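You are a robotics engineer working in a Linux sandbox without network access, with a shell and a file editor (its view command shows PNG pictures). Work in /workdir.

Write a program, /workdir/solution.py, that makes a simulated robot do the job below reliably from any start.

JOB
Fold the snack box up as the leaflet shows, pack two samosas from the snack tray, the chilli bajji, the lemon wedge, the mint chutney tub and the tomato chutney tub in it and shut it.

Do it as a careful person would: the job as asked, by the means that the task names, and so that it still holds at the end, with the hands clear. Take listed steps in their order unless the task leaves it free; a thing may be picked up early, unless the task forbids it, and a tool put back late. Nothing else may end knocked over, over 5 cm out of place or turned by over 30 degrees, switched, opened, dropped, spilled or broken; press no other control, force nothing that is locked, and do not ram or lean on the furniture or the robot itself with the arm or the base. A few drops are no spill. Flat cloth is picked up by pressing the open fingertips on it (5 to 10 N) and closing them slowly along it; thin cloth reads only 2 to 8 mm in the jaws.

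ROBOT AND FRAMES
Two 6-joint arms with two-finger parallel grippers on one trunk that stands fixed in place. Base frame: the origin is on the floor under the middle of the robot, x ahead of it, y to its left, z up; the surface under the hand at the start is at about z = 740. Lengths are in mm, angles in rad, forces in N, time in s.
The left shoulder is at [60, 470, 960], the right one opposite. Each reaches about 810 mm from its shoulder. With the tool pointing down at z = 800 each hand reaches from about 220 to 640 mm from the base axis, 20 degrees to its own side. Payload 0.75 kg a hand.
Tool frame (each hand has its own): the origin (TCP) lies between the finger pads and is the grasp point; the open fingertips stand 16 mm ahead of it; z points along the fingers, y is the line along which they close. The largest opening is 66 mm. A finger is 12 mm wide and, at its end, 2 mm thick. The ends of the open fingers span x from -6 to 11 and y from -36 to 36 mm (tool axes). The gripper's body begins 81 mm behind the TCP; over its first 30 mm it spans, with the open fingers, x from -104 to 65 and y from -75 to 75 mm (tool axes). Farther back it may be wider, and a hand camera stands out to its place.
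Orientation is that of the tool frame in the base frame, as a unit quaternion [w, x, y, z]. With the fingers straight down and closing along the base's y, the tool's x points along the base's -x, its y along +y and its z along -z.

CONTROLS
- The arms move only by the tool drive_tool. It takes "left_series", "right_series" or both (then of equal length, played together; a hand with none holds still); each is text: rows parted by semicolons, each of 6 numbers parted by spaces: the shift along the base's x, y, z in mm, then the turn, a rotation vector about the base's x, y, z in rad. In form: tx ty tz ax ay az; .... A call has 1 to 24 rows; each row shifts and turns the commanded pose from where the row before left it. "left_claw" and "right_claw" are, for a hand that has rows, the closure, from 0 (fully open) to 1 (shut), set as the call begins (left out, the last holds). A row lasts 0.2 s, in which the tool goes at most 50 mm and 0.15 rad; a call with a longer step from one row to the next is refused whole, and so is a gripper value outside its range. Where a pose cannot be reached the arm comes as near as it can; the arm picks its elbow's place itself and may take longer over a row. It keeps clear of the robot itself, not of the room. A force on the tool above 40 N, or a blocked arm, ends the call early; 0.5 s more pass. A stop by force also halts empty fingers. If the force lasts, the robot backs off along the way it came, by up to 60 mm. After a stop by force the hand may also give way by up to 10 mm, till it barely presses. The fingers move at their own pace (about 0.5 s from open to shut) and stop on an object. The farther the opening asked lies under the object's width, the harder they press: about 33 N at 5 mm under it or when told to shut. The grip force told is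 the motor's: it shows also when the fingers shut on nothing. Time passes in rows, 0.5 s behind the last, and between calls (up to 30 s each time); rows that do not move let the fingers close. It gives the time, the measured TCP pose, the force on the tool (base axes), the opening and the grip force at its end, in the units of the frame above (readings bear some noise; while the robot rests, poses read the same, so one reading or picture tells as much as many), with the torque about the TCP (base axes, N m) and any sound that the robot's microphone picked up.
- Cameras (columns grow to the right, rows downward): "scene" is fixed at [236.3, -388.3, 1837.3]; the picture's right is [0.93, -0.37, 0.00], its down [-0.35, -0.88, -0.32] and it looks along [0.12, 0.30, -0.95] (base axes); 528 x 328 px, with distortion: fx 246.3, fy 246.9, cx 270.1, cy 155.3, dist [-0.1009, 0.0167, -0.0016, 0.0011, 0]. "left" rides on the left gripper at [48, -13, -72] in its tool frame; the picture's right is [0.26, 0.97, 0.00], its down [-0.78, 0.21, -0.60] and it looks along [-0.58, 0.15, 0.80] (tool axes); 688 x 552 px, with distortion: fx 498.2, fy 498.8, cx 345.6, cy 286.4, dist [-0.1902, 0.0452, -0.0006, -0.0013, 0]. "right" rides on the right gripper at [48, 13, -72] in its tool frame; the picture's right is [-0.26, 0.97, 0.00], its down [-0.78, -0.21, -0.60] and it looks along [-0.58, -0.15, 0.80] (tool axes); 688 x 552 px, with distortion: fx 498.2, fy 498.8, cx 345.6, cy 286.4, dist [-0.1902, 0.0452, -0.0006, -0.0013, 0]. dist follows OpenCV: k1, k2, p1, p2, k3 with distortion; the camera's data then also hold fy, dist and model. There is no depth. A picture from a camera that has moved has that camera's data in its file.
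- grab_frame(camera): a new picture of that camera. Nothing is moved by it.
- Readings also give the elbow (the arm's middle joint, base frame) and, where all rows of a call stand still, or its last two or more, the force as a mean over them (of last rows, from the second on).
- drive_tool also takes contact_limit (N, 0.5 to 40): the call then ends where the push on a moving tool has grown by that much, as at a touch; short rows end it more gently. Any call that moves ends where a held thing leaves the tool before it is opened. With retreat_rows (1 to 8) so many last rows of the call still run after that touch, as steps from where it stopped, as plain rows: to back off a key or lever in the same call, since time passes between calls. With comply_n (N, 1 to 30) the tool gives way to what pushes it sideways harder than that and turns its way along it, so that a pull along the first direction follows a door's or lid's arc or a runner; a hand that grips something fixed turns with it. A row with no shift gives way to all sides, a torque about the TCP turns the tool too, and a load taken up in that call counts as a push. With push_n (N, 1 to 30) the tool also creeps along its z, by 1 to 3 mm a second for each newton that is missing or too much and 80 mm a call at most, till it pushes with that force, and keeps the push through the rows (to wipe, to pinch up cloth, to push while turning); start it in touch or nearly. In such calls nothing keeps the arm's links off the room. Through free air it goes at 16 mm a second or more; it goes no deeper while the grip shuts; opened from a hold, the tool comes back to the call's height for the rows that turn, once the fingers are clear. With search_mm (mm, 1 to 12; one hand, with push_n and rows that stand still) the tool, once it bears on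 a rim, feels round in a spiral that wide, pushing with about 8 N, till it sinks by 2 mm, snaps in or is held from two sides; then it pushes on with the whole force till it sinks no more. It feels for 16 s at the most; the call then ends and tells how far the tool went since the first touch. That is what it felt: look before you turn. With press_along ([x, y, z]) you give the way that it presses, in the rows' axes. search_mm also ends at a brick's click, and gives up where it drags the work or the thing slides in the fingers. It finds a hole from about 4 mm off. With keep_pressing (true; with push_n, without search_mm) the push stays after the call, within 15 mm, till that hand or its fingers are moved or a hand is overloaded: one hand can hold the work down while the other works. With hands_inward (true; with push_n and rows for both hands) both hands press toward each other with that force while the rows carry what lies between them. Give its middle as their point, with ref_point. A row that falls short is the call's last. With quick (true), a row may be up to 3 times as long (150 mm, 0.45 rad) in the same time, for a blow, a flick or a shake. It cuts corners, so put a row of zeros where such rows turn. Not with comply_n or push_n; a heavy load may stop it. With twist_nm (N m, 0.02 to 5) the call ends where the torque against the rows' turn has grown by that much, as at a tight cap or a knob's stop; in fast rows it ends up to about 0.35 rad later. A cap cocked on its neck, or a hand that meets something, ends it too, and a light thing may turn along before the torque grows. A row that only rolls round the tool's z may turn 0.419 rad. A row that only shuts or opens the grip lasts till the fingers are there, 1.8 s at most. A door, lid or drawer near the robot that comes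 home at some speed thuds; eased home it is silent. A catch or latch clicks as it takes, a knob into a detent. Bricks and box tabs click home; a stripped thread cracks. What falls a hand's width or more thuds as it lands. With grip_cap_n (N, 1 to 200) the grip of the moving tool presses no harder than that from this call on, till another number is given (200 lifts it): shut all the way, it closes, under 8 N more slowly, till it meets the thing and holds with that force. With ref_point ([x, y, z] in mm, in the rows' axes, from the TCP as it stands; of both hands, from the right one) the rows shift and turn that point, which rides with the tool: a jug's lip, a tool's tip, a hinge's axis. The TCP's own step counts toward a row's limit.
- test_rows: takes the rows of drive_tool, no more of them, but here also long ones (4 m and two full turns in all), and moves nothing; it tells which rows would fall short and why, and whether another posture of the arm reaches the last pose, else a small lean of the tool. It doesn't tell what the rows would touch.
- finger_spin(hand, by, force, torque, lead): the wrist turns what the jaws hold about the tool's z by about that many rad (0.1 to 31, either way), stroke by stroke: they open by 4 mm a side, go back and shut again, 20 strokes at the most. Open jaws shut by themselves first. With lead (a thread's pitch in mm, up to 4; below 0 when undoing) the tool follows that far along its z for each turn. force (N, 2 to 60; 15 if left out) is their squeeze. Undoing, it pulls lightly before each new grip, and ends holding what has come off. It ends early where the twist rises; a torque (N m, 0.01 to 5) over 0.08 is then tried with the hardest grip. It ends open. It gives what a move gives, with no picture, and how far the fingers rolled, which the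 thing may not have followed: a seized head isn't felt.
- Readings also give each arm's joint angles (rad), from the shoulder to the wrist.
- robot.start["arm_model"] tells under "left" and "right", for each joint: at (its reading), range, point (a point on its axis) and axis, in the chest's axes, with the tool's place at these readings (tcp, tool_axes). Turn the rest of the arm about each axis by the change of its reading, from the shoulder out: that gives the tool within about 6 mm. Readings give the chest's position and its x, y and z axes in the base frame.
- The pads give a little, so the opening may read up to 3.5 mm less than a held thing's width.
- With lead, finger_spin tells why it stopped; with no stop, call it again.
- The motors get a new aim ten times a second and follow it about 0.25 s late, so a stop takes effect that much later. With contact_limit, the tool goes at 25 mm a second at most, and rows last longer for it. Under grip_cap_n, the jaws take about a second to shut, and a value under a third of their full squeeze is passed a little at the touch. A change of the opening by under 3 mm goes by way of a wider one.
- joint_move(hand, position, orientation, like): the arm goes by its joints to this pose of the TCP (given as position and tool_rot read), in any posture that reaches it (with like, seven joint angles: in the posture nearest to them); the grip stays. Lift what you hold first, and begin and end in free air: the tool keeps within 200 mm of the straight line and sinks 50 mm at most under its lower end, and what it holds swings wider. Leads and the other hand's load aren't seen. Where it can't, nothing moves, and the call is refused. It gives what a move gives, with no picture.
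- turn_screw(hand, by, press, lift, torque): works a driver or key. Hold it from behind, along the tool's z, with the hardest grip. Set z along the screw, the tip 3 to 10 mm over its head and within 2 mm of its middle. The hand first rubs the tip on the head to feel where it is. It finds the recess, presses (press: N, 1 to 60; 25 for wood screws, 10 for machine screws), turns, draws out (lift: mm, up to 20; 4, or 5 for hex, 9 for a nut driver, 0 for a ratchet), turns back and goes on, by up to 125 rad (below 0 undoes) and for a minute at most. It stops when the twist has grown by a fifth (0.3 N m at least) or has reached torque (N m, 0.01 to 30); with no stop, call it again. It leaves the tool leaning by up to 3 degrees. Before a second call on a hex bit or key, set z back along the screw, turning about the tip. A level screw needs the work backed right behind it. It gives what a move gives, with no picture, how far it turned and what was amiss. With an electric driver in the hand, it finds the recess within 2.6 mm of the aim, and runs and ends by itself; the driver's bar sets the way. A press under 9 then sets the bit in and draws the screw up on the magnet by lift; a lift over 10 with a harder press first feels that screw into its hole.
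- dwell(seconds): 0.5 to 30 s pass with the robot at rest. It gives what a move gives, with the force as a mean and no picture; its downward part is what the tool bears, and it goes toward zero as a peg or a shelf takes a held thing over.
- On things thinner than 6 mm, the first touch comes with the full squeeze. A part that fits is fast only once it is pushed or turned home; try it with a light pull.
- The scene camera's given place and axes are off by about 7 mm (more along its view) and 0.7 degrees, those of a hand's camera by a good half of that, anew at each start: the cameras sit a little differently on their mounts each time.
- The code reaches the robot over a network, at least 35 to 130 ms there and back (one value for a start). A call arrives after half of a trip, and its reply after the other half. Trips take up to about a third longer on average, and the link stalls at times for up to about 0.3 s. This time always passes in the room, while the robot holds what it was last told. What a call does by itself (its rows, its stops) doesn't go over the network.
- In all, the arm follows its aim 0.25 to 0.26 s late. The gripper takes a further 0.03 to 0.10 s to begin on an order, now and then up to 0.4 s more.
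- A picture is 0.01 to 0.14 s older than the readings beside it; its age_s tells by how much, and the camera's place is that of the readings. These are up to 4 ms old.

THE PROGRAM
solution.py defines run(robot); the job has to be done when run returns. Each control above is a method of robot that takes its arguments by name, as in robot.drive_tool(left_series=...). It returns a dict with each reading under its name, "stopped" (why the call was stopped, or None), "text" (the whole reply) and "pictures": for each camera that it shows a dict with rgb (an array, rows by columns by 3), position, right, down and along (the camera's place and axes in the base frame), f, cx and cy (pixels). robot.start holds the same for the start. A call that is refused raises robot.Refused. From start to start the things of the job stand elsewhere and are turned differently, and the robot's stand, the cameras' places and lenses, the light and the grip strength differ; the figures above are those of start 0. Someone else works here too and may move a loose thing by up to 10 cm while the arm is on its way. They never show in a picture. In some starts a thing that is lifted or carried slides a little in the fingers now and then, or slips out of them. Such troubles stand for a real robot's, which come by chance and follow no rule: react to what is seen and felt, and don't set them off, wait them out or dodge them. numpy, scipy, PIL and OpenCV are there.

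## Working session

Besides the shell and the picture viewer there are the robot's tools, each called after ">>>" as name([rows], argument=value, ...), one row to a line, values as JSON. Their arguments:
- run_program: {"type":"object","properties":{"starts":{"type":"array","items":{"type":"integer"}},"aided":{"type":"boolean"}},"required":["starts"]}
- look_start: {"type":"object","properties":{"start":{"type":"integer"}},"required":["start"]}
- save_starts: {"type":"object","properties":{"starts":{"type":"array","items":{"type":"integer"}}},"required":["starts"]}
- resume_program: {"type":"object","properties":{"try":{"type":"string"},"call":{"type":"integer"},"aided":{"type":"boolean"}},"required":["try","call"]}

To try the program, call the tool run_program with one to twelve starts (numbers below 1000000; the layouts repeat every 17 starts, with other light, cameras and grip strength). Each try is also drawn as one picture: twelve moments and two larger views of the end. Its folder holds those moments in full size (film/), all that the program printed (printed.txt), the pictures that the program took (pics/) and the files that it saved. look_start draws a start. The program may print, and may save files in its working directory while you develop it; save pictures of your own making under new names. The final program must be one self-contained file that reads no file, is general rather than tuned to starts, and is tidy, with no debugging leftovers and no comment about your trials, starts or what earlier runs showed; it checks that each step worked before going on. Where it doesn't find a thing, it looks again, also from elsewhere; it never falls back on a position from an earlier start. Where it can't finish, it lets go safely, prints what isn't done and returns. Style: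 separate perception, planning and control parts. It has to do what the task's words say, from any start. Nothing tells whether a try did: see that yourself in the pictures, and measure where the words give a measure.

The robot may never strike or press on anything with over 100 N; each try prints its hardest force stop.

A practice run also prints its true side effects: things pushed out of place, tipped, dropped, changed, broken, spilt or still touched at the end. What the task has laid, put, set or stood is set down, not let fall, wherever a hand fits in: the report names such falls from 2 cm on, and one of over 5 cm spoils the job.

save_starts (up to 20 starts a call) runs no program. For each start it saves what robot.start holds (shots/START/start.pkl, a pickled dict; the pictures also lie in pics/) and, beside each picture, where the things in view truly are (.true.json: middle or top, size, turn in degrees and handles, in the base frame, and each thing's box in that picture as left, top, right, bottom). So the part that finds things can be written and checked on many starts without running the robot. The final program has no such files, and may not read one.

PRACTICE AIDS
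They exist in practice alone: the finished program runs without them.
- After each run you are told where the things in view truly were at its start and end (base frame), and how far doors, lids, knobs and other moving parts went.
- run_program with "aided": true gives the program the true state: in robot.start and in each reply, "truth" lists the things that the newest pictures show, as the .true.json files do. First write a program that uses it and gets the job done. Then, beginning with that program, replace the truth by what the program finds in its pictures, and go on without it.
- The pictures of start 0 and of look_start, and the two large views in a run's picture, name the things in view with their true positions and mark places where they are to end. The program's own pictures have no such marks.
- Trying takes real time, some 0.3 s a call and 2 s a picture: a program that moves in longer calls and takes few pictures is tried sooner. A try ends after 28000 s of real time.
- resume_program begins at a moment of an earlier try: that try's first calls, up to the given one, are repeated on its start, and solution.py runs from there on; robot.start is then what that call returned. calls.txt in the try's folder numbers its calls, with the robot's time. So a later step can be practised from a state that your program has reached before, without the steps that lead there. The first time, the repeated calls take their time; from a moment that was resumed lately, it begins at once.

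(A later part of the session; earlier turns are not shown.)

```bash
cd /workdir; cat src/b_perception.py
```

```text
# ======================================================================================
# Perception
# ======================================================================================

class View:
    """One picture, with the maps that the fits use."""

    def __init__(self, camera, picture, q=None, opening=OPEN):
        self.camera, self.q, self.opening = camera, q, opening
        self.lens = Lens(picture)
        self.rgb = np.asarray(picture["rgb"])
        smooth = cv2.GaussianBlur(self.rgb.astype(np.float32), (0, 0), 0.8)
        self.smooth = smooth
        self.tan = np.log((smooth[..., 0] + 25) / (smooth[..., 2] + 25))
        self.light = np.log(smooth.mean(2) + 25)
        size = 3 if camera == "scene" else 9
        dark = (smooth.max(2) < 62) & (self.tan < 0.3)
        dark = cv2.morphologyEx(dark.astype(np.uint8), cv2.MORPH_OPEN, np.ones((size, size)))
        self.hidden = cv2.dilate(dark, np.ones((size + 2, size + 2)))


def sample(image, pixels, order=1):
    return map_coordinates(image, [pixels[..., 1], pixels[..., 0]], order=order, mode="nearest")


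def strongest_steps(response, count):
    """Sub-pixel places (from the middle) and heights of the highest peaks in each row."""
    middle = response[:, 1:-1]
    peaks = np.where((middle >= response[:, :-2]) & (middle > response[:, 2:]), middle, 0)
    best = np.argsort(-peaks, axis=1)[:, :count]
    a, b, c = (np.take_along_axis(response, best + k, 1) for k in (0, 1, 2))
    place = best + 1 - response.shape[1] // 2 + np.clip(
        0.5 * (a - c) / np.minimum(a - 2 * b + c, -1e-9), -0.5, 0.5)
    return place, np.take_along_axis(peaks, best, 1)


def nominal_mount(hand):
    s = SIDE[hand]
    along = unit([-0.5775, -0.153 * s, 0.802])
    right = vec(-0.256 * s, 0.9667, 0)
    right = unit(right - along * (along @ right))
    return frame(np.array([right, np.cross(along, right), along]).T, [48.4, 12.8 * s, -72.3])


def finger_edges(opening):
    """Points on the fingers' outlines (tool frame), directions along them and into them."""
    points, along, into = [], [], []
    for s in (-1, 1):
        def at(x, y, z):
            return vec(x, s * (opening / 2 + y), z)
        for a, b, first, last in ((at(-1.05, 0, 16), at(-21.15, 5.5, -40), 0.1, 0.9),
                                  (at(8.7, 2, 16), at(16.05, 17.5, -20), 0.06, 0.75),
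                                  (at(8.7, 0, 16), at(-1.05, 0, 16), 0.2, 0.8)):
            for u in np.linspace(first, last, 10):
                p = a + u * (b - a)
                points.append(p)
                along.append(unit(b - a))
                into.append(at(2, 2 + 0.15 * (16 - p[2]), p[2] - 6) - p)
    return np.array(points), np.array(along), np.array(into)


def outline_samples(spacing):
    """Points round every panel: panel, flat place, outward direction, weight, and if on a crease."""
    rows = []
    shapes = [(name, p.outline, {*p.creased, len(p.outline) - 1}, True) for name, p in PANELS.items()]
    for name, outline, creased, solid in shapes + [("floor", slot, (), False) for slot in SLOTS]:
        for i, (a, b) in enumerate(zip(outline, np.roll(outline, -1, 0))):
            length = np.linalg.norm(b - a)
            if length < 8:
                continue
            out = vec(b[1] - a[1], a[0] - b[0]) / length
            if inside_polygon(((a + b) / 2 + out * 0.5)[None], outline)[0] == solid:
                out = -out
            count = max(2, int(length / spacing / (1 + (i in creased))))
            for u in np.linspace(2.5 / length, 1 - 2.5 / length, count):
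                rows.append((name, a + u * (b - a), out, min(1.0, 4 / count), i in creased))
    return [np.array(column) for column in zip(*rows)]


EDGE_PANEL, EDGE_PLACE, EDGE_OUT, EDGE_WEIGHT, EDGE_CREASED = outline_samples(6.0)


class World:
    """A Kalman filter over the box, its creases, the arms' errors and the cameras' mounts."""

    LOCAL = vec(0.8, 0.8, 0.8, 0.003, 0.003, 0.003)     # what the arm model leaves unexplained

    def __init__(self, scene_picture):
        spreads = {"box": [300, 300, 3], "scene": [7, 7, 10, 0.012, 0.012, 0.012]}
        for hand in HANDS:
            spreads[hand, "joints"] = rad([1, 1, 1, 2.5, 2.5, 3])
            spreads[hand, "stand"] = [1.5, 1.5, 1.2, 0.002, 0.002, 0.002]
            spreads[hand, "local"] = self.LOCAL
            spreads[hand, "mount"] = [3.5, 3.5, 3.5, 0.005, 0.005, 0.005]
        spreads.update({name: [1e-4] for name in CREASES})
        self.at, first = {}, 0
        for key, spread in spreads.items():
            self.at[key] = slice(first, first + len(spread))
            first += len(spread)
        self.x = np.zeros(first)
        self.P = np.diag(np.concatenate(list(spreads.values())) ** 2)
        self.scene = given_camera_pose(scene_picture)
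        self.last_seen_from = {}

    # ---- what the state says ---------------------------------------------------------

    def _nudge(self, key):
        v = self.x[self.at[key]]
        return frame(rot(v[3:]), v[:3])

    def _stand(self, hand):
        middle = frame(p=(420, 0, TABLE_Z))
        return middle @ self._nudge((hand, "stand")) @ inverse(middle)

    def box(self):
        x, y, yaw = self.x[self.at["box"]]
        return frame(rot_z(yaw), (x, y, TABLE_Z))

    def angle(self, name):
        return self.x[self.at[name]][0]

    def angles(self):
        return {name: self.angle(name) for name in CREASES}

    def frames(self, **angles):
        """The panels' frames; some creases may be given other angles."""
        return panel_frames(self.box(), {**self.angles(), **angles})

    def spread(self, key):
        return np.sqrt(np.diag(self.P)[self.at[key]])

    def tool(self, hand, q):
        """Where the tool truly is when the joints read q."""
        return (self._stand(hand) @ forward(hand, q + self.x[self.at[hand, "joints"]])
                @ self._nudge((hand, "local")))

    def readings_for(self, hand, T):
        """What the joints read when the tool truly is at T (None out of reach)."""
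        q = joints_for(hand, inverse(self._stand(hand)) @ T @ inverse(self._nudge((hand, "local"))))
        return None if q is None else q - self.x[self.at[hand, "joints"]]

    def mount(self, hand):
        v, nominal = self.x[self.at[hand, "mount"]], nominal_mount(hand)
        return frame(rot(v[3:]) @ nominal[:3, :3], nominal[:3, 3] + v[:3])

    def camera(self, view):
        if view.camera == "scene":
            v = self.x[self.at["scene"]]
            return frame(rot(v[3:]) @ self.scene[:3, :3], self.scene[:3, 3] + v[:3])
        return self.tool(view.camera, view.q) @ self.mount(view.camera)

    # ---- changes that the robot knows of ---------------------------------------------

    def assume(self, key, value, spread):
        at = self.at[key]
        self.x[at] = value
        self.P[at, :] = 0
        self.P[:, at] = 0
        self.P[at, at] = np.diag(np.atleast_1d(spread) ** 2.0)

    def put_box(self, T, spread):
        self.assume("box", [*T[:2, 3], yaw_of(T)], spread)

    @contextmanager
    def supposing(self, box=None, **angles):
        """For a while, take the box or some of its creases to be elsewhere."""
        state = self.x.copy()
        if box is not None:
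            self.x[self.at["box"]] = [*box[:2, 3], yaw_of(box)]
        for name, angle in angles.items():
            self.x[self.at[name]] = angle
        try:
            yield
        finally:
            self.x = state

    def loosen(self, key, spread):
        self.P[self.at[key], self.at[key]] += np.diag(np.atleast_1d(spread) ** 2.0)

    def _arm_moved(self, view):
        T, before = forward(view.camera, view.q), self.last_seen_from.get(view.camera)
        self.last_seen_from[view.camera] = T
        if before is not None:
            shift, turn = step_between(before, T)
            keep = 0.95 * np.exp(-np.linalg.norm(shift) / 200 - np.linalg.norm(turn))
            at = self.at[view.camera, "local"]
            self.x[at] *= keep
            self.P[at, :] *= keep
            self.P[:, at] *= keep
            self.loosen((view.camera, "local"), self.LOCAL * np.sqrt(1 - keep ** 2))

    # ---- derivatives -----------------------------------------------------------------

    def _camera_jacobian(self, view, points, gradient):
        """Change of gradient . (point as the camera sees it) with each state."""
        J = np.zeros((len(points), len(self.x)))

        def rigid(key, centre, axes):
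            J[:, self.at[key]] = -np.c_[gradient @ axes, np.cross(points - centre, gradient) @ axes]

        eye = self.camera(view)[:3, 3]
        if view.camera == "scene":
            rigid("scene", eye, np.eye(3))
            return J
        hand = view.camera
        tool, joints, axes = arm_chain(hand, view.q + self.x[self.at[hand, "joints"]])
        rigid((hand, "stand"), vec(420, 0, TABLE_Z), np.eye(3))
        rigid((hand, "local"), tool[:3, 3], tool[:3, :3])
        rigid((hand, "mount"), eye, tool[:3, :3])
        J[:, self.at[hand, "joints"]] = -np.array(
            [np.cross(points - p, gradient) @ a for p, a in zip(joints, axes)]).T
        return J

    def _box_jacobian(self, frames, panels, points, gradient):
        J = np.zeros((len(points), len(self.x)))
        J[:, self.at["box"]] = np.c_[gradient[:, :2],
                                     np.cross(points - frames["floor"][:3, 3], gradient)[:, 2]]
        for name in set(panels):
            rows = panels == name
            for crease in lineage(name):
                T, panel = frames[crease], PANELS[crease]
                J[rows, self.at[crease].start] = (
                    np.cross(points[rows] - apply(T, panel.pivot), gradient[rows])
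                    @ (T[:3, :3] @ panel.axis))
        return J

    # ---- fitting edges ---------------------------------------------------------------

    def _fit(self, measure, widest, guess=0.0):
        """Iterated update from edge searches; gives the last search and which points agree."""
        x0, P0 = self.x.copy(), self.P.copy()
        self.x = x0 + guess
        found = None
        for reach in [r for r in (60, 40, 26, 16, 10, 6, 4) if r <= widest]:
            found = measure(P0, reach)
            if found is None:
                self.x = x0
                return None, None
            J, places, heights, noise, weight = (found[k] for k in
                                                 ("J", "places", "heights", "noise", "weight"))
            start = self.x.copy()
            for tolerance in (reach / 2, reach / 4, reach / 6):
                miss = places - (J @ (self.x - start))[:, None]
                scale = np.maximum(noise, tolerance)[:, None]
                belief = heights / (1 + (miss / scale) ** 2)
                pick = belief.argmax(1)[:, None]
                w = weight * np.take_along_axis(belief, pick, 1)[:, 0] / scale[:, 0] ** 2
                target = np.take_along_axis(places, pick, 1)[:, 0] + J @ (start - x0)
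                P = np.linalg.solve(np.eye(len(x0)) + P0 @ (J.T * w) @ J, P0)
                self.x = x0 + P @ (J.T @ (w * target))
        self.P = (P + P.T) / 2
        miss = abs(places - (J @ (self.x - start))[:, None])
        return found, ((miss < 2 * noise[:, None]) & (heights > 0.3)).any(1)

    @staticmethod
    def _across(view, Q, along, outward):
        """Pixels of edge points (camera frame), outward normals and their gradients."""
        uv = view.lens.pixels(Q)
        tangent = view.lens.pixels(Q + 0.3 * along) - uv
        normal = np.c_[-tangent[:, 1], tangent[:, 0]]
        normal /= np.maximum(np.linalg.norm(normal, axis=1, keepdims=True), 1e-9)
        side = (normal * (view.lens.pixels(Q + 0.3 * outward) - uv)).sum(1)
        normal *= np.where(side < 0, -1, 1)[:, None]
        gradient = np.array([((view.lens.pixels(Q + 0.1 * e) - uv) * normal).sum(1) / 0.1
                             for e in np.eye(3)]).T
        return uv, normal, gradient

    def see_fingers(self, view):
        """Find the camera's place on the hand from the fingers' outlines; gives the share seen."""
        hand = view.camera
        points, along, into = finger_edges(view.opening)

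        def measure(_, reach):
            C = self.mount(hand)
            R = C[:3, :3]
            uv, normal, gradient = self._across(view, apply(inverse(C), points), along @ R, -into @ R)
            line = uv[:, None] + np.arange(-reach, reach + 1)[None, :, None] * normal[:, None]
            profile = sample(view.light, line)
            darkest = np.percentile(sample(view.light, uv), 10)
            response = np.gradient(profile, axis=1) * (np.roll(profile, 3, 1) < darkest + 0.7)
            places, heights = strongest_steps(response, 3)
            gradient = gradient @ R.T
            J = np.zeros((len(points), len(self.x)))
            J[:, self.at[hand, "mount"]] = -np.c_[gradient, np.cross(points - C[:3, 3], gradient)]
            return dict(J=J, places=places, heights=np.clip(heights / 0.1 - 0.3, 0, 1),
                        noise=np.full(len(points), 0.6), weight=np.full(len(points), 0.3))

        dark = np.clip(view.light - np.percentile(view.light, 8), 0, 0.6)

        def contrast(shift):
            Q = apply(inverse(shifted(self.mount(hand), shift)), [points, points + 0.3 * into])
            edge, inside = view.lens.pixels(Q)
            step = 12 * (inside - edge) / np.linalg.norm(inside - edge, axis=1, keepdims=True)
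            return (sample(dark, edge - step) - sample(dark, edge + step)).sum()

        guess = np.zeros(len(self.x))
        guess[self.at[hand, "mount"]][:3] = max(product(range(-12, 13, 2), repeat=3), key=contrast)
        _, agree = self._fit(measure, 26, guess)
        return agree.mean()

    def covered(self, view):
        """Mask of the part of a picture that the robot itself covers."""
        if view.camera == "scene":
            return view.hidden
        mask = np.zeros(view.light.shape, np.uint8)
        to_camera = inverse(self.mount(view.camera))
        for s in (-1, 1):
            corners = FINGER * [1, s, 1] + [0, s * view.opening / 2, 0]
            pairs = (corners[:, None] + corners[None]).reshape(-1, 3) / 2
            uv = view.lens.pixels(apply(to_camera, pairs))
            cv2.fillConvexPoly(mask, cv2.convexHull(np.clip(uv, -2000, 2000).astype(np.int32)), 1)
        return cv2.dilate(mask, np.ones((9, 9)))

    def _box_edges(self, view, frames):
        """The edges that this view should show, each on the face turned to the camera."""
        C = self.camera(view)
        eye = C[:3, 3]
        points, outward, along = (np.zeros((len(EDGE_PANEL), 3)) for _ in range(3))
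        facing = np.zeros(len(EDGE_PANEL))
        for name, T in frames.items():
            rows = EDGE_PANEL == name
            count = rows.sum()
            height = apply(inverse(T), eye)[2] - CARD / 2
            points[rows] = apply(T, np.c_[EDGE_PLACE[rows], np.full(count, CARD * (height > 0))])
            outward[rows] = np.c_[EDGE_OUT[rows], np.zeros(count)] @ T[:3, :3].T
            along[rows] = np.cross(T[:3, 2], outward[rows])
            facing[rows] = abs(height) / np.linalg.norm(points[rows] - eye, axis=1)
        Q = apply(inverse(C), points)
        ok = view.lens.shows(Q) & (facing > 0.12)
        ok[ok] = ray_hits(frames, eye, (points - 0.3 * outward - eye)[ok]).min(0) > 1 - 2 / Q[ok, 2]
        if not ok.any():
            return None
        R = C[:3, :3]
        uv, normal, gradient = self._across(view, Q[ok], along[ok] @ R, outward[ok] @ R)
        per_mm = view.lens.focal[0] / Q[ok, 2]
        beyond = view.lens.rays(uv + normal * np.where(EDGE_CREASED[ok], 1.2 * per_mm, 3 * per_mm + 1)[:, None])
        on_card = np.isfinite(ray_hits(frames, eye, beyond @ R.T).min(0))
        further = view.lens.rays(uv + normal * 6 * per_mm[:, None])
        keep = ~EDGE_CREASED[ok] | ~(on_card | np.isfinite(ray_hits(frames, eye, further @ R.T).min(0)))
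        edges = dict(panels=EDGE_PANEL[ok], points=points[ok], uv=uv, normal=normal,
                     gradient=gradient @ R.T, on_card=on_card, weight=EDGE_WEIGHT[ok],
                     noise=np.hypot(0.4, np.where(on_card | EDGE_CREASED[ok], 0.8, 0.4) * per_mm))
        return {key: value[keep] for key, value in edges.items()} if keep.any() else None

    def see_box(self, view, states=({},), spread=rad(5)):
        """Update from a picture; of several states of the creases, take on the one it bears out."""
        if view.camera != "scene":
            self._arm_moved(view)
        x0, P0, tried = self.x, self.P, []
        for state in states:
            self.x, self.P = x0.copy(), P0.copy()
            for name, angle in state.items():
                self.assume(name, angle, spread)
            tried.append((self._fit_box(view), self.x, self.P))
        sighting, self.x, self.P = max(tried, key=lambda one: one[0].support())
        return sighting

    def _fit_box(self, view):
        """Fit the box's edges, unless they disagree with the model; gives a Sighting."""
        hidden = view.hidden | self.covered(view)

        def measure(P0, reach):
            frames = self.frames()
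            e = self._box_edges(view, frames)
            if e is None:
                return None
            J = (self._camera_jacobian(view, e["points"], e["gradient"])
                 + self._box_jacobian(frames, e["panels"], e["points"], e["gradient"]))
            offsets = np.arange(-reach, reach + 1)
            line = e["uv"][:, None] + offsets[None, :, None] * e["normal"][:, None]
            free = (sample(hidden, line, 0) == 0) & (line > 1).all(2) & (line < view.lens.size - 2).all(2)
            tan_drop = -np.gradient(sample(view.tan, line), axis=1) / 0.06
            light_step = abs(np.gradient(sample(view.light, line), axis=1)) / 0.05
            response = np.where(e["on_card"][:, None], light_step * (reach <= 6), tan_drop)
            expected = np.sqrt(((J @ P0) * J).sum(1))
            response *= free & (abs(offsets) <= 3.5 * expected[:, None] + 4)
            places, heights = strongest_steps(response, 3)
            e.update(J=J, places=places, heights=np.clip(heights - 0.4, 0, 1),
                     weight=e["weight"] * np.where(e["on_card"], 0.3, 1),
                     clear=free[:, max(0, reach - 3):reach + 4].all(1))
            return e

        x0, P0, tried = self.x.copy(), self.P.copy(), []
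        loose = np.zeros(len(x0), bool)
        for key in ["box"] + CREASES:
            loose[self.at[key]] = True
        doubt = np.sqrt(np.diag(P0)) * loose
        doubt[self.at["box"]] += [2, 2, 0.008]
        draws = np.random.default_rng(0).normal(size=(4, len(x0)))
        for widen, guess in [(0, 0.0), (2.5, 0.0)] + [(2.5, 1.5 * doubt * draw) for draw in draws]:
            self.x, self.P = x0.copy(), P0 + np.diag((widen * doubt) ** 2)
            sighting = Sighting(*self._fit(measure, 10 if view.camera == "scene" else 60, guess))
            tried.append((sighting.share() - 0.08 * (widen > 0), self.x, self.P, sighting))
            if sighting.share() > 0.75 or sighting.sought() < 12:
                break
        _, self.x, self.P, sighting = max(tried, key=lambda one: one[0])
        if sighting.share() < 0.55:
            self.x, self.P = x0, P0
        return sighting


class Sighting:
    """Which of the box's edge points a picture should show, and which it does."""

    def __init__(self, edges, agree):
        self.edges, self.agree = edges, agree

    def _count(self, panel, only_found):
        if self.edges is None:
            return 0
        rows = self.edges["clear"] & (~self.edges["on_card"] if panel is None
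                                      else self.edges["panels"] == panel)
        return int((rows & (self.agree | (not only_found))).sum())

    def sought(self, panel=None):
        return self._count(panel, False)

    def share(self, panel=None):
        return self._count(panel, True) / (self.sought(panel) + 1)

    def support(self):
        return 3 * self._count(None, True) - 2 * self.sought()

    def fails(self):
        return self.sought() >= 20 and self.share() < 0.55


def find_box(world, view, yaws):
    """How well the box, folded as it is, fits the scene picture, and its coarse pose."""
    cell, half = 5.0, 84
    tan, seen, X, Y = plan_view(world, view, view.tan, TABLE_Z + CARD, cell, (450, 0), (1400, 1800))
    low, high = np.percentile(tan[seen & (abs(X - 450) < 220) & (abs(Y) < 420)], [15, 94])
    evidence = np.clip((tan - (low + high) / 2) / (high - low) * 4, -1, 1) * seen
    eye = world.camera(view)[:3, 3] - world.box()[:3, 3]

    def draw(yaw):
        shape = np.zeros((2 * half + 1,) * 2, np.uint8)
        for name, T in panel_frames(frame(rot_z(yaw)), world.angles()).items():
            corners = apply(T, np.c_[PANELS[name].outline, np.zeros(len(PANELS[name].outline))])
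            corners = (eye + (corners - eye) * eye[2] / (eye[2] - corners[:, 2:]))[:, :2] / cell + half
            cv2.fillPoly(shape, [np.round(corners * 16).astype(np.int32)], 1, shift=4)
        ring = cv2.dilate(shape, np.ones((9, 9))) - shape
        return 1.3 * shape - cv2.erode(shape, np.ones((9, 9))) - 1.3 * ring

    return best_match(evidence.astype(np.float32), X, Y, yaws, draw, half)


# ---- food, tubs, tray and leaflet ----------------------------------------------------

COMPASS = _ring(1, 0, 24)[:, :2]


def plan_view(world, view, image, height, cell, middle=(500, 0), size=(900, 1500)):
    """A map of a picture as if seen from straight above, and the places of its cells."""
    X, Y = np.meshgrid(*(np.arange(m - s / 2, m + s / 2, cell) for m, s in zip(middle, size)))
    Q = apply(inverse(world.camera(view)), np.stack([X, Y, np.full(X.shape, height)], -1))
    uv = view.lens.pixels(Q)
    seen = view.lens.shows(Q, 1) & (sample(world.covered(view), uv, 0) == 0)
    return sample(image, uv).astype(np.float32), seen, X, Y


def best_match(evidence, X, Y, yaws, draw, half):
    """The score and the pose at which a pattern, drawn for each yaw, fits a map best."""
    best = (-np.inf, None)
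    for yaw in yaws:
        template = draw(yaw).astype(np.float32)
        score = cv2.matchTemplate(evidence, template / abs(template).sum(), cv2.TM_CCORR)
        row, col = np.unravel_index(score.argmax(), score.shape)
        if score[row, col] > best[0]:
            best = score[row, col], frame(rot_z(yaw), (X[0, col + half], Y[row + half, 0], TABLE_Z))
    return best


def pattern_axes(yaw, half, cell):
    """For the cells of a square pattern, their places along and across a direction."""
    x, y = np.meshgrid(*[np.arange(-half, half + 1) * cell] * 2)
    return x * np.cos(yaw) + y * np.sin(yaw), y * np.cos(yaw) - x * np.sin(yaw)


def find_leaflet(world, views):
    """The middle of the leaflet's front foot, x pointing behind it: a long pale edge."""
    cell, half, evidence = 5.0, 52, 0
    for view in views:
        blue, seen, X, Y = plan_view(world, view, np.log(view.smooth[..., 2] + 25), TABLE_Z, cell,
                                     (630, 0), (700, 1100))
        blue = cv2.morphologyEx(blue * (X > 580), cv2.MORPH_CLOSE, np.ones((5, 15))) + blue * (X <= 580)
        evidence = evidence + np.clip(blue - np.median(blue[seen]) - 0.17, -0.15, 0.15) * seen

    def draw(yaw):
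        behind, aside = pattern_axes(yaw, half, cell)
        face = (abs(behind - 20) < 20) & (abs(aside) < LEAFLET[1] / 2)
        return 2.0 * face - ((abs(behind - 5) < 35) & (abs(aside) < LEAFLET[1] / 2 + 40))

    return best_match(evidence.astype(np.float32), X, Y, rad(np.arange(-36, 37, 3)), draw, half)[1]


def find_tray(world, views, food):
    """The tray's pose, from the outline that runs round the food."""
    cell, half, total, count = 3.0, 54, 0, 0
    middle = np.mean([thing.place()[:2] for thing in food], 0)
    for view in views:
        light, seen, X, Y = plan_view(world, view, view.light, TABLE_Z + 10, cell, middle, (420, 420))
        seen = cv2.erode(seen.astype(np.uint8), np.ones((3, 3)))
        total = total + np.clip(np.hypot(*np.gradient(light)), 0, 0.1) * seen
        count = count + seen
    evidence = ((total - 0.03 * count) / np.maximum(count, 1)).astype(np.float32)

    def draw(yaw):
        along, across = pattern_axes(yaw, half, cell)
        beyond = np.maximum(abs(along) - TRAY[0] / 2, abs(across) - TRAY[1] / 2)
        return (abs(beyond + 3) < 4.5) - 0.7 * (abs(beyond - 9) < 4.5)

    return best_match(evidence, X, Y, rad(np.arange(0, 180, 3)), draw, half)[1]


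def things_coloured(red, yellow):
    """The things that have a colour, given as log red/green and log green/blue over the table's."""
    if red < -0.25:
        return [MINT]
    if red > 0.75:
        return [TOMATO]
    if red + yellow < 0.52 or red > 0.42:
        return []
    return [LEMON] if red < 0.17 + 0.03 * yellow else [SAMOSA, BAJJI]


def colour_patches(view):
    """Outlines of the strongly coloured patches in a picture, with the things they may be."""
    log = np.log(view.smooth + 12)
    red, yellow = log[..., 0] - log[..., 1], log[..., 1] - log[..., 2]
    grey = (view.hidden == 0) & (red + yellow < 0.35)
    if grey.mean() > 0.03:
        red, yellow = red - np.median(red[grey]), yellow - np.median(yellow[grey])
    masks = [(red < -0.1) & (yellow > 0.25), red > 0.45, red > 0.7]
    masks += [(abs(red - 0.28) < 0.27) & (red + yellow > least) for least in (0.33, 0.5, 0.68, 0.82)]
    for mask in masks:
        mask = cv2.morphologyEx(mask.astype(np.uint8), cv2.MORPH_OPEN, np.ones((3, 3)))
        _, labels = cv2.connectedComponents(mask)
        for outline in cv2.findContours(mask, cv2.RETR_EXTERNAL, cv2.CHAIN_APPROX_NONE)[0]:
            if len(outline) > 40:
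                patch = labels == labels[outline[0, 0, 1], outline[0, 0, 0]]
                yield things_coloured(np.median(red[patch]), np.median(yellow[patch])), outline[:, 0]


def fit_thing(name, C, rays, hidden):
    """Lay a thing's shape on an outline, given as rays from the camera at C; some are hidden."""
    kind, foot = KINDS[name], TABLE_Z + (0 if KINDS[name] is TUB else 3.5)
    sight = unit(rays.mean(0))
    if sight[2] > -0.4:
        return None
    distance = (foot + 12 - C[2, 3]) / sight[2]
    middle, facing = C[:3, 3] + sight * distance, oriented(sight, EY)

    def reach(directions):
        local = directions @ facing
        return distance * (local[:, :2] / local[:, 2:]) @ COMPASS.T

    extent = reach(rays)
    shown = extent[~hidden].max(0, initial=-1e3) > extent.max(0) - 0.3
    shown &= extent[hidden].max(0, initial=-1e3) < extent.max(0) - 1.5
    if shown.mean() < 0.5 or not 14 < extent.max() < 62:
        return None

    def pose(v):
        return frame(rot_z(v[2]), (v[0], v[1], foot))

    def misses(v):
        miss = reach(apply(pose(v), kind.points) - C[:3, 3]).max(0) + v[3] - extent.max(0)
        return np.r_[np.where(shown, miss, np.minimum(miss, 0)), 2 * v[3]]

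    yaws = np.arange(0, 2 * np.pi / kind.ways, 0.26) if kind.ways else [0.0]
    first = sorted((vec(*middle[:2], yaw, 0) for yaw in yaws), key=lambda v: misses(v).std())[:3]
    fit = min((least_squares(misses, v, x_scale=[1, 1, 0.03, 1], diff_step=1e-4, max_nfev=12)
               for v in first), key=lambda f: f.cost)
    return Thing(name, pose(fit.x), np.sqrt(2 * fit.cost / shown.sum()), shown.mean())


def find_things(world, view):
    """The food and the tubs that a hand's picture shows."""
    C = world.camera(view)
    blocked = cv2.dilate(world.covered(view), np.ones((5, 5)))
    blocked[:3] = blocked[-3:] = blocked[:, :3] = blocked[:, -3:] = 1
    fits = []
    for names, outline in colour_patches(view):
        rays, hidden = view.lens.rays(outline) @ C[:3, :3].T, blocked[outline[:, 1], outline[:, 0]] > 0
        fits += [fit_thing(name, C, rays, hidden) for name in names]
    things = []
    for thing in sorted(filter(None, fits), key=lambda t: (t.misfit + 0.3) / t.whole ** 2):
        if thing.misfit < 2.0 * thing.whole and all(thing.distance(t) > 24 for t in things):
            things.append(thing)
    return things
```

```bash
cd /workdir; cat src/c_control.py src/d_planning.py
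```

```text
# ======================================================================================
# Control
# ======================================================================================

STIFFNESS = vec(76, 265, 227, 33, 60, 10.4)          # of the joints, N m per rad
SAG = rad([0, 0.168, 0.205, 0.8, 0.765, 0])         # per N m of the arm's weight
PLAY = rad([0.29, 0.093, 0.4, 0.1, 0.05, 0.2])      # how far a joint trails its aim by friction
PLAY_UNDER_LOAD = rad([0, 0.092, 0, 0, 0, 0])       # and how that grows, per N m
ROW_TIME, MOST_ROWS = 0.2, 24


def joint_loads(hand, q, push):
    """Torques on the joints from the arm's weight, and from exerting push at the fingertips."""
    T, points, axes = arm_chain(hand, q)
    top, elbow, wrist = points[1:4]
    masses = [(0.79, top + (elbow - top) * 0.62, 2), (0.32, elbow + (wrist - elbow) * 0.35, 3),
              (0.41, elbow + (wrist - elbow) * 0.83, 4), (0.715, wrist + T[:3, 2] * 99, 6)]
    weight = np.zeros(6)
    for mass, centre, joints in masses:
        weight[:joints] -= 9.81e-3 * mass * np.cross(axes, centre - points)[:joints, 2]
    return weight, -(np.cross(apply(T, TIP) - points, push) * axes).sum(1) / 1000


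class Arm:
    """Leads one soft arm along true poses, making up for its joints' sag, friction and errors."""

    def __init__(self, rig, hand):
        self.rig, self.world, self.hand = rig, rig.world, hand
        self.read(rig.robot.start)
        self.start_afresh()

    def start_afresh(self):
        """At the start and after a stop, the motors' aim is about where the arm stands."""
        self.goal = self.q.copy()                   # where the joints should be
        self.aim = forward(self.hand, self.q)       # what the motors were last told
        self.push = np.zeros(3)                     # force that the fingertips should exert
        self.trend = np.zeros(6)                    # the way each joint last went
        self.trust = 0                              # how often the aim has been checked

    def read(self, reply):
        hand = self.hand
        w, x, y, z = reply[hand + "_tool_rot"]
        angles = np.delete(np.array(reply[hand + "_joint angles"], float), 2)
        T = frame(Rotation.from_quat([x, y, z, w]).as_matrix(), reply[hand + "_position"])
        q = joints_for(hand, T)
        self.q = angles if q is None or abs(q - angles).max() > 0.2 else q
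        self.opening = float(reply[hand + "_gripper_width"])
        self.squeeze = float(reply[hand + "_grip_force"])

    def pose(self):
        return self.world.tool(self.hand, self.q)

    def target(self):
        return self.world.tool(self.hand, self.goal)

    def tip(self):
        return apply(self.pose(), TIP)

    def lag(self):
        """How far the fingertips are from where they should be."""
        return apply(self.target(), TIP) - self.tip()

    def exerted(self):
        """The force that the fingertips exert, reckoned from how far the joints trail."""
        J = np.array([joint_loads(self.hand, self.q, e)[1] / STIFFNESS for e in np.eye(3)]).T
        return self.push + np.linalg.lstsq(J, self.q - self.goal, rcond=None)[0]

    def through(self, stations, speed=200, push=None, claw=None):
        """A move through joint readings; push is a force, or one for each station."""
        pushes = np.broadcast_to(np.zeros(3) if push is None else push, (len(stations), 3))
        states, cost = [np.r_[self.goal, self.push]], [0.0]
        T = forward(self.hand, self.goal)
        for state in np.c_[np.array(stations), pushes]:
            first = states[-1]
            for u in np.linspace(0, 1, int(abs(state - first)[:6].max() / 0.03) + 2)[1:]:
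                states.append(first + (state - first) * u)
                change = states[-1] - states[-2]
                before, T = T, forward(self.hand, states[-1][:6])
                shift, turn = step_between(before, T)
                cost.append(cost[-1] + 1e-6 + max(
                    np.linalg.norm(shift) / (speed * ROW_TIME),
                    np.linalg.norm(turn) / min(0.12, 0.03 + speed * 0.0008),
                    abs(change[:6]).max() / 0.16, np.linalg.norm(change[6:]) / 3.0))
        return Move(self, np.array(states), np.array(cost), claw, speed > 45)

    def along(self, poses, speed=50, push=None, claw=None):
        """A move through true poses in straight lines."""
        stations, pushes = [], []
        wanted = np.broadcast_to(np.zeros(3) if push is None else push, (len(poses), 3))
        before, first = self.target(), self.push
        for T, last in zip(poses, wanted):
            shift, turn = step_between(before, T)
            count = int(max(np.linalg.norm(shift) / 12, np.linalg.norm(turn) / 0.08)) + 1
            for u in np.linspace(0, 1, count + 1)[1:]:
                stations.append(self.world.readings_for(self.hand, blend(before, T, u)))
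                pushes.append(first + (last - first) * u)
            before, first = T, last
        if any(q is None for q in stations):
            raise Trouble("a pose is out of the %s arm's reach" % self.hand)
        return self.through(stations, speed, np.array(pushes), claw)

    def row(self, q, push):
        """The row that brings the joints to q with this push."""
        weight, load = joint_loads(self.hand, q, push)
        before = joint_loads(self.hand, self.goal, self.push)[1]
        play = PLAY + PLAY_UNDER_LOAD * abs(weight + load)
        change = q - self.goal - (load - before) / STIFFNESS
        self.trend = np.clip(self.trend + change / (0.1 * play), -1, 1)
        aim = forward(self.hand, q - SAG * weight - load / STIFFNESS + self.trend * play)
        row = np.concatenate(step_between(self.aim, aim))
        self.aim, self.goal, self.push = aim, q, push
        return " ".join("%.5f" % v for v in row)

    def follow(self, poses, speed=50, push=None, claw=None, **options):
        return self.rig.play(self.along(poses, speed, push, claw), **options)

    def grip(self, opening, **options):
        return self.rig.play(self.through([self.goal], push=self.push, claw=opening), **options)

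    def learn(self):
        """In free air, whatever keeps the tool off its goal is an error in the aim on record."""
        gain = max(1 / (1 + self.trust), 0.4)
        shift, turn = step_between(forward(self.hand, self.goal), forward(self.hand, self.q))
        self.aim = frame(rot(gain * turn) @ self.aim[:3, :3], self.aim[:3, 3] + gain * shift)
        self.goal = self.goal + gain * (self.q - self.goal)
        self.trust += 1

    def settle(self, T, within=1.0, tries=3):
        """Bring the tool to a pose in free air."""
        for _ in range(tries):
            self.learn()
            if np.linalg.norm(self.tip() - apply(T, TIP)) < within:
                break
            self.follow([T], 40)

    def look(self):
        picture = self.rig.robot.grab_frame(camera=self.hand)["pictures"][self.hand]
        q = joints_for(self.hand, given_camera_pose(picture) @ inverse(nominal_mount(self.hand)))
        return View(self.hand, picture, self.q if q is None else q, self.opening)


class Move:
    """Joint goals and pushes of one arm, with the number of rows that each may be reached in."""

    def __init__(self, arm, states, cost, claw, brisk):
        self.arm, self.states, self.cost, self.claw, self.brisk = arm, states, cost, claw, brisk

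    def row(self, share):
        state = np.array([np.interp(share * self.cost[-1], self.cost, c) for c in self.states.T])
        return self.arm.row(state[:6], state[6:])

    def rest(self):
        """What is left of the move from where the arm stands."""
        left = self.states[abs(self.states[:, :6] - self.arm.q).max(1).argmin():]
        return self.arm.through(left[:, :6], 45, left[:, 6:], self.claw)


class Rig:
    """Both arms."""

    def __init__(self, robot, world):
        self.robot, self.world = robot, world
        self.arms = {hand: Arm(self, hand) for hand in HANDS}
        self.clicks = 0                 # how many have been heard

    def note(self, reply):
        for arm in self.arms.values():
            arm.read(reply)
        self.clicks += sum(line.count("click") for line in reply["text"].split("\n") if "heard" in line)

    def wait(self, seconds):
        self.note(self.robot.dwell(seconds=seconds))

    def play(self, *moves, carrying=False, **options):
        """Play moves together; brisk ones begin and end softly.

        Card that slides out of the jaws ends nothing, unless the hand is carrying it.
        """
        count = int(np.ceil(max(move.cost[-1] for move in moves)))
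        marks = np.arange(1.0, count + 1)
        if count > 1 and any(move.brisk for move in moves):
            marks = np.r_[0.35, marks[:-1], count - vec(0.45, 0.15, 0)]
        for move in moves:
            if move.claw is not None:
                options[move.arm.hand + "_claw"] = float(np.clip(1 - move.claw / OPEN, 0, 1))
        for chunk in np.array_split(marks / count, -(-len(marks) // MOST_ROWS)):
            series = {move.arm.hand + "_series": ";".join(move.row(share) for share in chunk)
                      for move in moves}
            reply = self.robot.drive_tool(**series, **options)
            self.note(reply)
            if reply["stopped"] or "short by" in reply["text"]:
                for move in moves:
                    move.arm.start_afresh()
                if "left the tool" in reply["text"] and not carrying:
                    return self.play(*(move.rest() for move in moves), carrying=True, **options)
                raise Trouble("an arm was held up (%s)" % (reply["stopped"] or "out of reach"))


# ======================================================================================
# Planning
# ======================================================================================

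TAPER = rad(5.6)                # the fingers' inner faces recede from the tips by this angle


def _panel_cloud(outline):
    rim = [np.linspace(a, b, int(np.linalg.norm(b - a) / 7) + 2)[:-1]
           for a, b in zip(outline, np.roll(outline, -1, 0))]
    low, high = outline.min(0), outline.max(0)
    grid = np.mgrid[low[0] + 7:high[0]:14, low[1] + 7:high[1]:14].reshape(2, -1).T
    flat = np.vstack(rim + [grid[inside_polygon(grid, outline)]])
    return np.c_[flat, np.full(len(flat), CARD / 2)]


PANEL_CLOUDS = {name: _panel_cloud(panel.outline) for name, panel in PANELS.items()}


def box_cloud(frames):
    return np.vstack([apply(T, PANEL_CLOUDS[name]) for name, T in frames.items()])


def tray_cloud(T):
    rim = _panel_cloud(block((-0.5, 0.5), (-0.5, 0.5), [0])[[0, 1, 3, 2], :2] * TRAY[:2])[:, :2]
    rim = rim[(abs(rim) > TRAY[:2] / 2 - 1).any(1)]
    return apply(T, np.c_[rim, np.full(len(rim), TRAY[2])])


def leaflet_cloud(T):
    x, y = np.meshgrid(np.linspace(0, LEAFLET[0], 15), np.linspace(-0.5, 0.5, 15) * LEAFLET[1])
    z = LEAFLET[2] * (1 - abs(2 * x / LEAFLET[0] - 1))
    return apply(T, np.stack([x, y, z], -1).reshape(-1, 3))


def hand_cloud(T, opening):
    jaw = [piece + [0, opening / 2, 0] for piece in (FINGER, CARRIAGE)]
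    pieces = jaw + [piece * [1, -1, 1] for piece in jaw] + PALM
    return apply(T, np.vstack([(piece[:, None] + piece[None])[np.triu_indices(len(piece))] / 2
                               for piece in pieces]))


def hands_cloud(poses, opening):
    return np.vstack([hand_cloud(T, opening) for T in poses])


def leaning(heading, lean=0.0, roll=0.0):
    """Tool axes with the fingers leaning from straight down toward a heading."""
    return rot_z(heading) @ rot_y(np.pi - lean) @ rot_z(roll)


def placed(point, R, own=TIP):
    """The pose that puts a point of the tool at a point in the room."""
    return frame(R, point - R @ own)


def drawn_back(T, distance):
    return shifted(T, -distance * T[:3, 2])


def crease_frame(frames, name, along=0.0):
    """A frame on a panel's crease: x along it, y out along the panel, z the way it folds."""
    panel = PANELS[name]
    return frames[name] @ frame(np.array([panel.axis, panel.out, EZ]).T,
                                panel.pivot + panel.axis * along)


def width_of(name, along):
    """How far a panel reaches from a point on its crease."""
    panel = PANELS[name]
    out = np.arange(0.1, 200, 0.2)
    line = panel.pivot + panel.axis * along + out[:, None] * panel.out
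    return out[inside_polygon(line[:, :2], panel.outline)].max()


def kept_angle(deepest):
    """The angle that a crease springs back to after a fold this deep was held a while."""
    return max(0.0, min(deepest - rad(17), 0.63 * deepest - rad(5)))


def crease_moment(angle, kept):
    """The moment, in N mm, that a long crease takes on the way up from where it rests."""
    most = np.interp(angle, rad([17, 36, 60, 90]), [520, 380, 240, 170])
    return most * np.clip((angle - kept) / (rad(17) + 0.55 * kept), 0, 1)


class Bite:
    """A way to have a flap between the jaws.

    The leading finger's tip bears on the flap near its crease and the trailing finger on its
    free edge, so that turning the hand bends the crease without pushing the box away.
    """

    def __init__(self, name, along, lead, slant, flip, gap=8.0, sway=np.eye(3)):
        self.name, self.along, self.lead, self.slant, self.flip = name, along, lead, slant, flip
        self.sway = sway                # a small lean of the hand that a pinch at the tips allows
        self.width, self.gap = width_of(name, along), gap
        self.opening = ((self.width - gap) * np.sin(lead - TAPER) + CARD * np.cos(lead))

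    def crease(self, frames):
        return crease_frame(frames, self.name, self.along)

    def axes(self, lead, slant=None):
        across = vec(0, -np.sin(lead), np.cos(lead))
        return (rot(across * (self.slant if slant is None else slant))
                @ oriented(-vec(0, np.cos(lead), np.sin(lead)), across * self.flip))

    def trailing_tip(self, opening):
        return TIP - [0, self.flip * opening / 2, 0]

    def holding(self, frames, opening=None, clear=0.0):
        """The pose with the flap in the jaws; if they are wider, the trailing finger stays."""
        R = self.axes(self.lead)
        tip = vec(0, self.gap, CARD / 2) - self.flip * R[:, 1] * (self.opening + clear)
        return self.crease(frames) @ placed(tip, R, self.trailing_tip(opening or self.opening))

    def pinching(self, frames):
        """The pose with the flap between the shut jaws."""
        crease = self.crease(frames)
        return placed(apply(crease, [0, self.gap, 0]), self.sway @ crease[:3, :3] @ self.axes(0.0))

    def pushing(self, frames, lead, overlap, clear=0.0):
        """The pose in which the open jaws' trailing finger bears on the flap from outside."""
        slope = max(0.0, lead - TAPER)
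        R = self.axes(lead)
        tip = vec(0, self.width - overlap * np.cos(slope), -CARD / 2 - overlap * np.sin(slope))
        return self.crease(frames) @ placed(tip - self.flip * R[:, 1] * clear, R,
                                            self.trailing_tip(OPEN))


def closest(cloud, points):
    return cKDTree(cloud).query(points)[0].min(initial=np.inf)


def best(choices, room, enough, what):
    """Of (cost, choice) pairs, the choice that has most room, up to enough, for its cost."""
    top, chosen = 0.0, None
    for cost, choice in sorted(choices, key=lambda pair: pair[0]):
        if enough / (1 + cost) <= top:
            break
        score = min(room(choice), enough) / (1 + cost)
        if score > top:
            top, chosen = score, choice
            note = score * (1 + cost), cost  # trace
    if chosen is None:
        raise Trouble("found no way to " + what)
    trace("best", what, "room %.0f cost %.2f" % note)
    return chosen


class Planner:
    """Judges poses and finds ways between them."""

    def __init__(self, rig):
        self.rig, self.world = rig, rig.world
        self.leaflet = self.tray = None
        self.things = []                            # the food and the tubs

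    def fixtures(self, but=()):
        """Points on all that stands on the table besides the box."""
        clouds = [thing.cloud() for thing in self.things if thing not in but]
        clouds += [] if self.leaflet is None else [leaflet_cloud(self.leaflet)]
        clouds += [] if self.tray is None else [tray_cloud(self.tray)]
        return np.vstack([NOTHING] + clouds)

    def standing_card(self, above=10.0):
        card = box_cloud(self.world.frames())
        return card[card[:, 2] > TABLE_Z + above]

    def other_arm(self, hand):
        arm = self.rig.arms[OTHER[hand]]
        _, joints, _ = arm_chain(arm.hand, arm.goal)
        forearm = np.linspace(joints[2], joints[3], 8)[:, None] + 35 * np.vstack([np.eye(3), -np.eye(3)])
        return np.vstack([hand_cloud(arm.target(), arm.opening), forearm.reshape(-1, 3)])

    def everything(self, hand, but=()):
        return np.vstack([box_cloud(self.world.frames()), self.fixtures(but), self.other_arm(hand)])

    def box_way(self, *values):
        """A vector given in the box's axes."""
        return self.world.box()[:3, :3] @ values

    def room(self, hand, poses, opening, avoid=NOTHING, touch=NOTHING):
        """The least room, in mm, along these poses: to the joints' limits and to things.

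        The whole hand has to keep off the points in avoid, all but the fingers off those in touch.
        """
        least, before = 60.0, None
        for T in poses:
            q = self.world.readings_for(hand, T)
            if q is None or (before is not None and abs(q - before).max() > 1.6):
                return -100.0
            before = q
            least = min(least, 120 * np.minimum(q - Q_LOW, Q_HIGH - q).min(),
                        2 * body_clearance(forward(hand, q), opening),
                        apply(T, np.vstack(PALM))[:, 2].min() - TABLE_Z)
            if least > -20:
                least = min(least, np.min(hand_distances(T, opening, avoid), initial=least),
                            2 * hand_distances(T, opening, touch)[1].min(initial=least))
        return least

    # ---- ways through free air -------------------------------------------------------

    def _raised(self, hand, T, height):
        inward = unit((shoulder(hand) - T[:3, 3]) * [1, 1, 0])
        for share in (0, 0.4, 0.8, 1.3):
            q = self.world.readings_for(hand, shifted(T, height * (EZ + share * inward)))
            if q is not None and (q > Q_LOW).all() and (q < Q_HIGH).all():
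                return q
        return None

    def _exits(self, hand, T):
        """Ways out from a pose, back along the fingers and up: their lengths and stations."""
        yield 0, []
        for back, height in ((0, 50), (0, 110), (70, 0), (0, 180), (70, 130), (0, 260)):
            stations = [self._raised(hand, drawn_back(T, back), h) for h in sorted({0, height})
                        if h or back]
            if all(q is not None for q in stations):
                yield back + height, stations

    def route(self, arm, T, opening):
        """Joint stations that take the hand to a pose through free air."""
        hand, points = arm.hand, self.everything(arm.hand)
        end = self.world.readings_for(hand, T)
        if end is None:
            raise Trouble("a pose is out of the %s arm's reach" % hand)

        def clearance(q):
            pose = self.world.tool(hand, q)
            return min(min(np.min(hand_distances(pose, w, points)),
                           apply(pose, hand_corners(w))[:, 2].min() - TABLE_Z,
                           3 * body_clearance(forward(hand, q), w)) for w in {arm.opening, opening})

        def spare(stations, to_beat):
            path = np.vstack([np.linspace(a, b, int(abs(b - a).max() / 0.06) + 2)[1:]
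                              for a, b in zip([arm.goal] + stations, stations)])
            off = [abs(path - q).max(1) * 60 + gap - 2 for q, gap in ends]
            least = np.inf
            for q, a, b in zip(path, *off):
                least = min(least, clearance(q) - min(20, a, b))
                if least < to_beat:
                    break
            return least

        ends = [(q, clearance(q)) for q in (arm.goal, end)]
        top = (-np.inf, None)
        for (_, out), (_, back) in sorted(product(self._exits(hand, arm.target()), self._exits(hand, T)),
                                          key=lambda pair: pair[0][0] + pair[1][0]):
            stations = out + back[::-1] + [end]
            top = max(top, (spare(stations, top[0]), stations), key=lambda pair: pair[0])
            if top[0] >= 0:
                break
        if top[0] < -14:
            raise Trouble("found no free way for the %s hand" % hand)
        return top[1]

    # ---- looking and holding ---------------------------------------------------------

    def view(self, hand, point, bearing, height):
        """A pose, fingers about down, from which the camera sees a point toward a bearing."""
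        mount, points = self.world.mount(hand), self.everything(hand)

        def choices():
            for turn, lean, higher in product(rad([0, 15, -15, 30, -30, 50, -50]),
                                              rad([0, 15, -15, 30]), (0, 60)):
                R = leaning(bearing + turn + SIDE[hand] * 0.26, lean)
                sight = R @ mount[:3, :3] @ unit([0, -0.15, 1])
                eye = point + sight * (height + higher) / sight[2]
                yield abs(turn) + abs(lean) + higher / 100, placed(eye, R, mount[:3, 3])

        return best(choices(), lambda T: self.room(hand, [T], OPEN, points) - 10, 15, "look at the work")

    def press(self, hand, spots, avoid=NOTHING, move=np.eye(4), height=CARD):
        """A pose with the shut fingers on one of some spots of the card, which may then move."""
        avoid = np.vstack([avoid, self.fixtures(), self.standing_card(height + 7), self.other_arm(hand)])

        def choices():
            for rank, spot in enumerate(spots):
                point = apply(self.world.box(), np.r_[spot, height + 1])
                for turn, lean, roll in product(rad([0, 25, -25, 45, -45]), rad([15, 23, 31, 39]),
                                                rad(range(-135, 181, 45))):
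                    yield (0.13 * rank + 0.45 * lean + 0.045 * abs(roll) + 0.02 * abs(turn),
                           placed(point, leaning(bearing_of(hand, point) + turn, lean, roll)))

        return best(choices(), lambda T: self.room(hand, [T, move @ T], 0, avoid) - 4, 20,
                    "hold the box down")

    def wall_pinch(self, hand, places, depth, avoid=NOTHING, move=np.eye(4)):
        """A pose that pinches the near wall from above, at one of some places along the box."""
        frames, sign = self.world.frames(), self.near()
        card = box_cloud(frames)
        avoid = np.vstack([avoid, self.fixtures(), self.other_arm(hand)])
        choices = ((0.12 * rank + 0.4 * slant ** 2,
                    Bite(side_wall(sign), x * sign, 0.0, slant, flip, depth).pinching(frames))
                   for (rank, x), slant, flip in
                   product(enumerate(places), rad([0, 20, -20, 30, -30, 40, -40]), (1, -1)))
        return best(choices, lambda T: self.room(hand, [drawn_back(T, 45), T, move @ T], 20, avoid, card),
                    18, "take hold of the box")

    def near(self):
        """The sign of the box's side that faces the robot."""
        return 1 if self.world.box()[1, 0] > 0 else -1
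```

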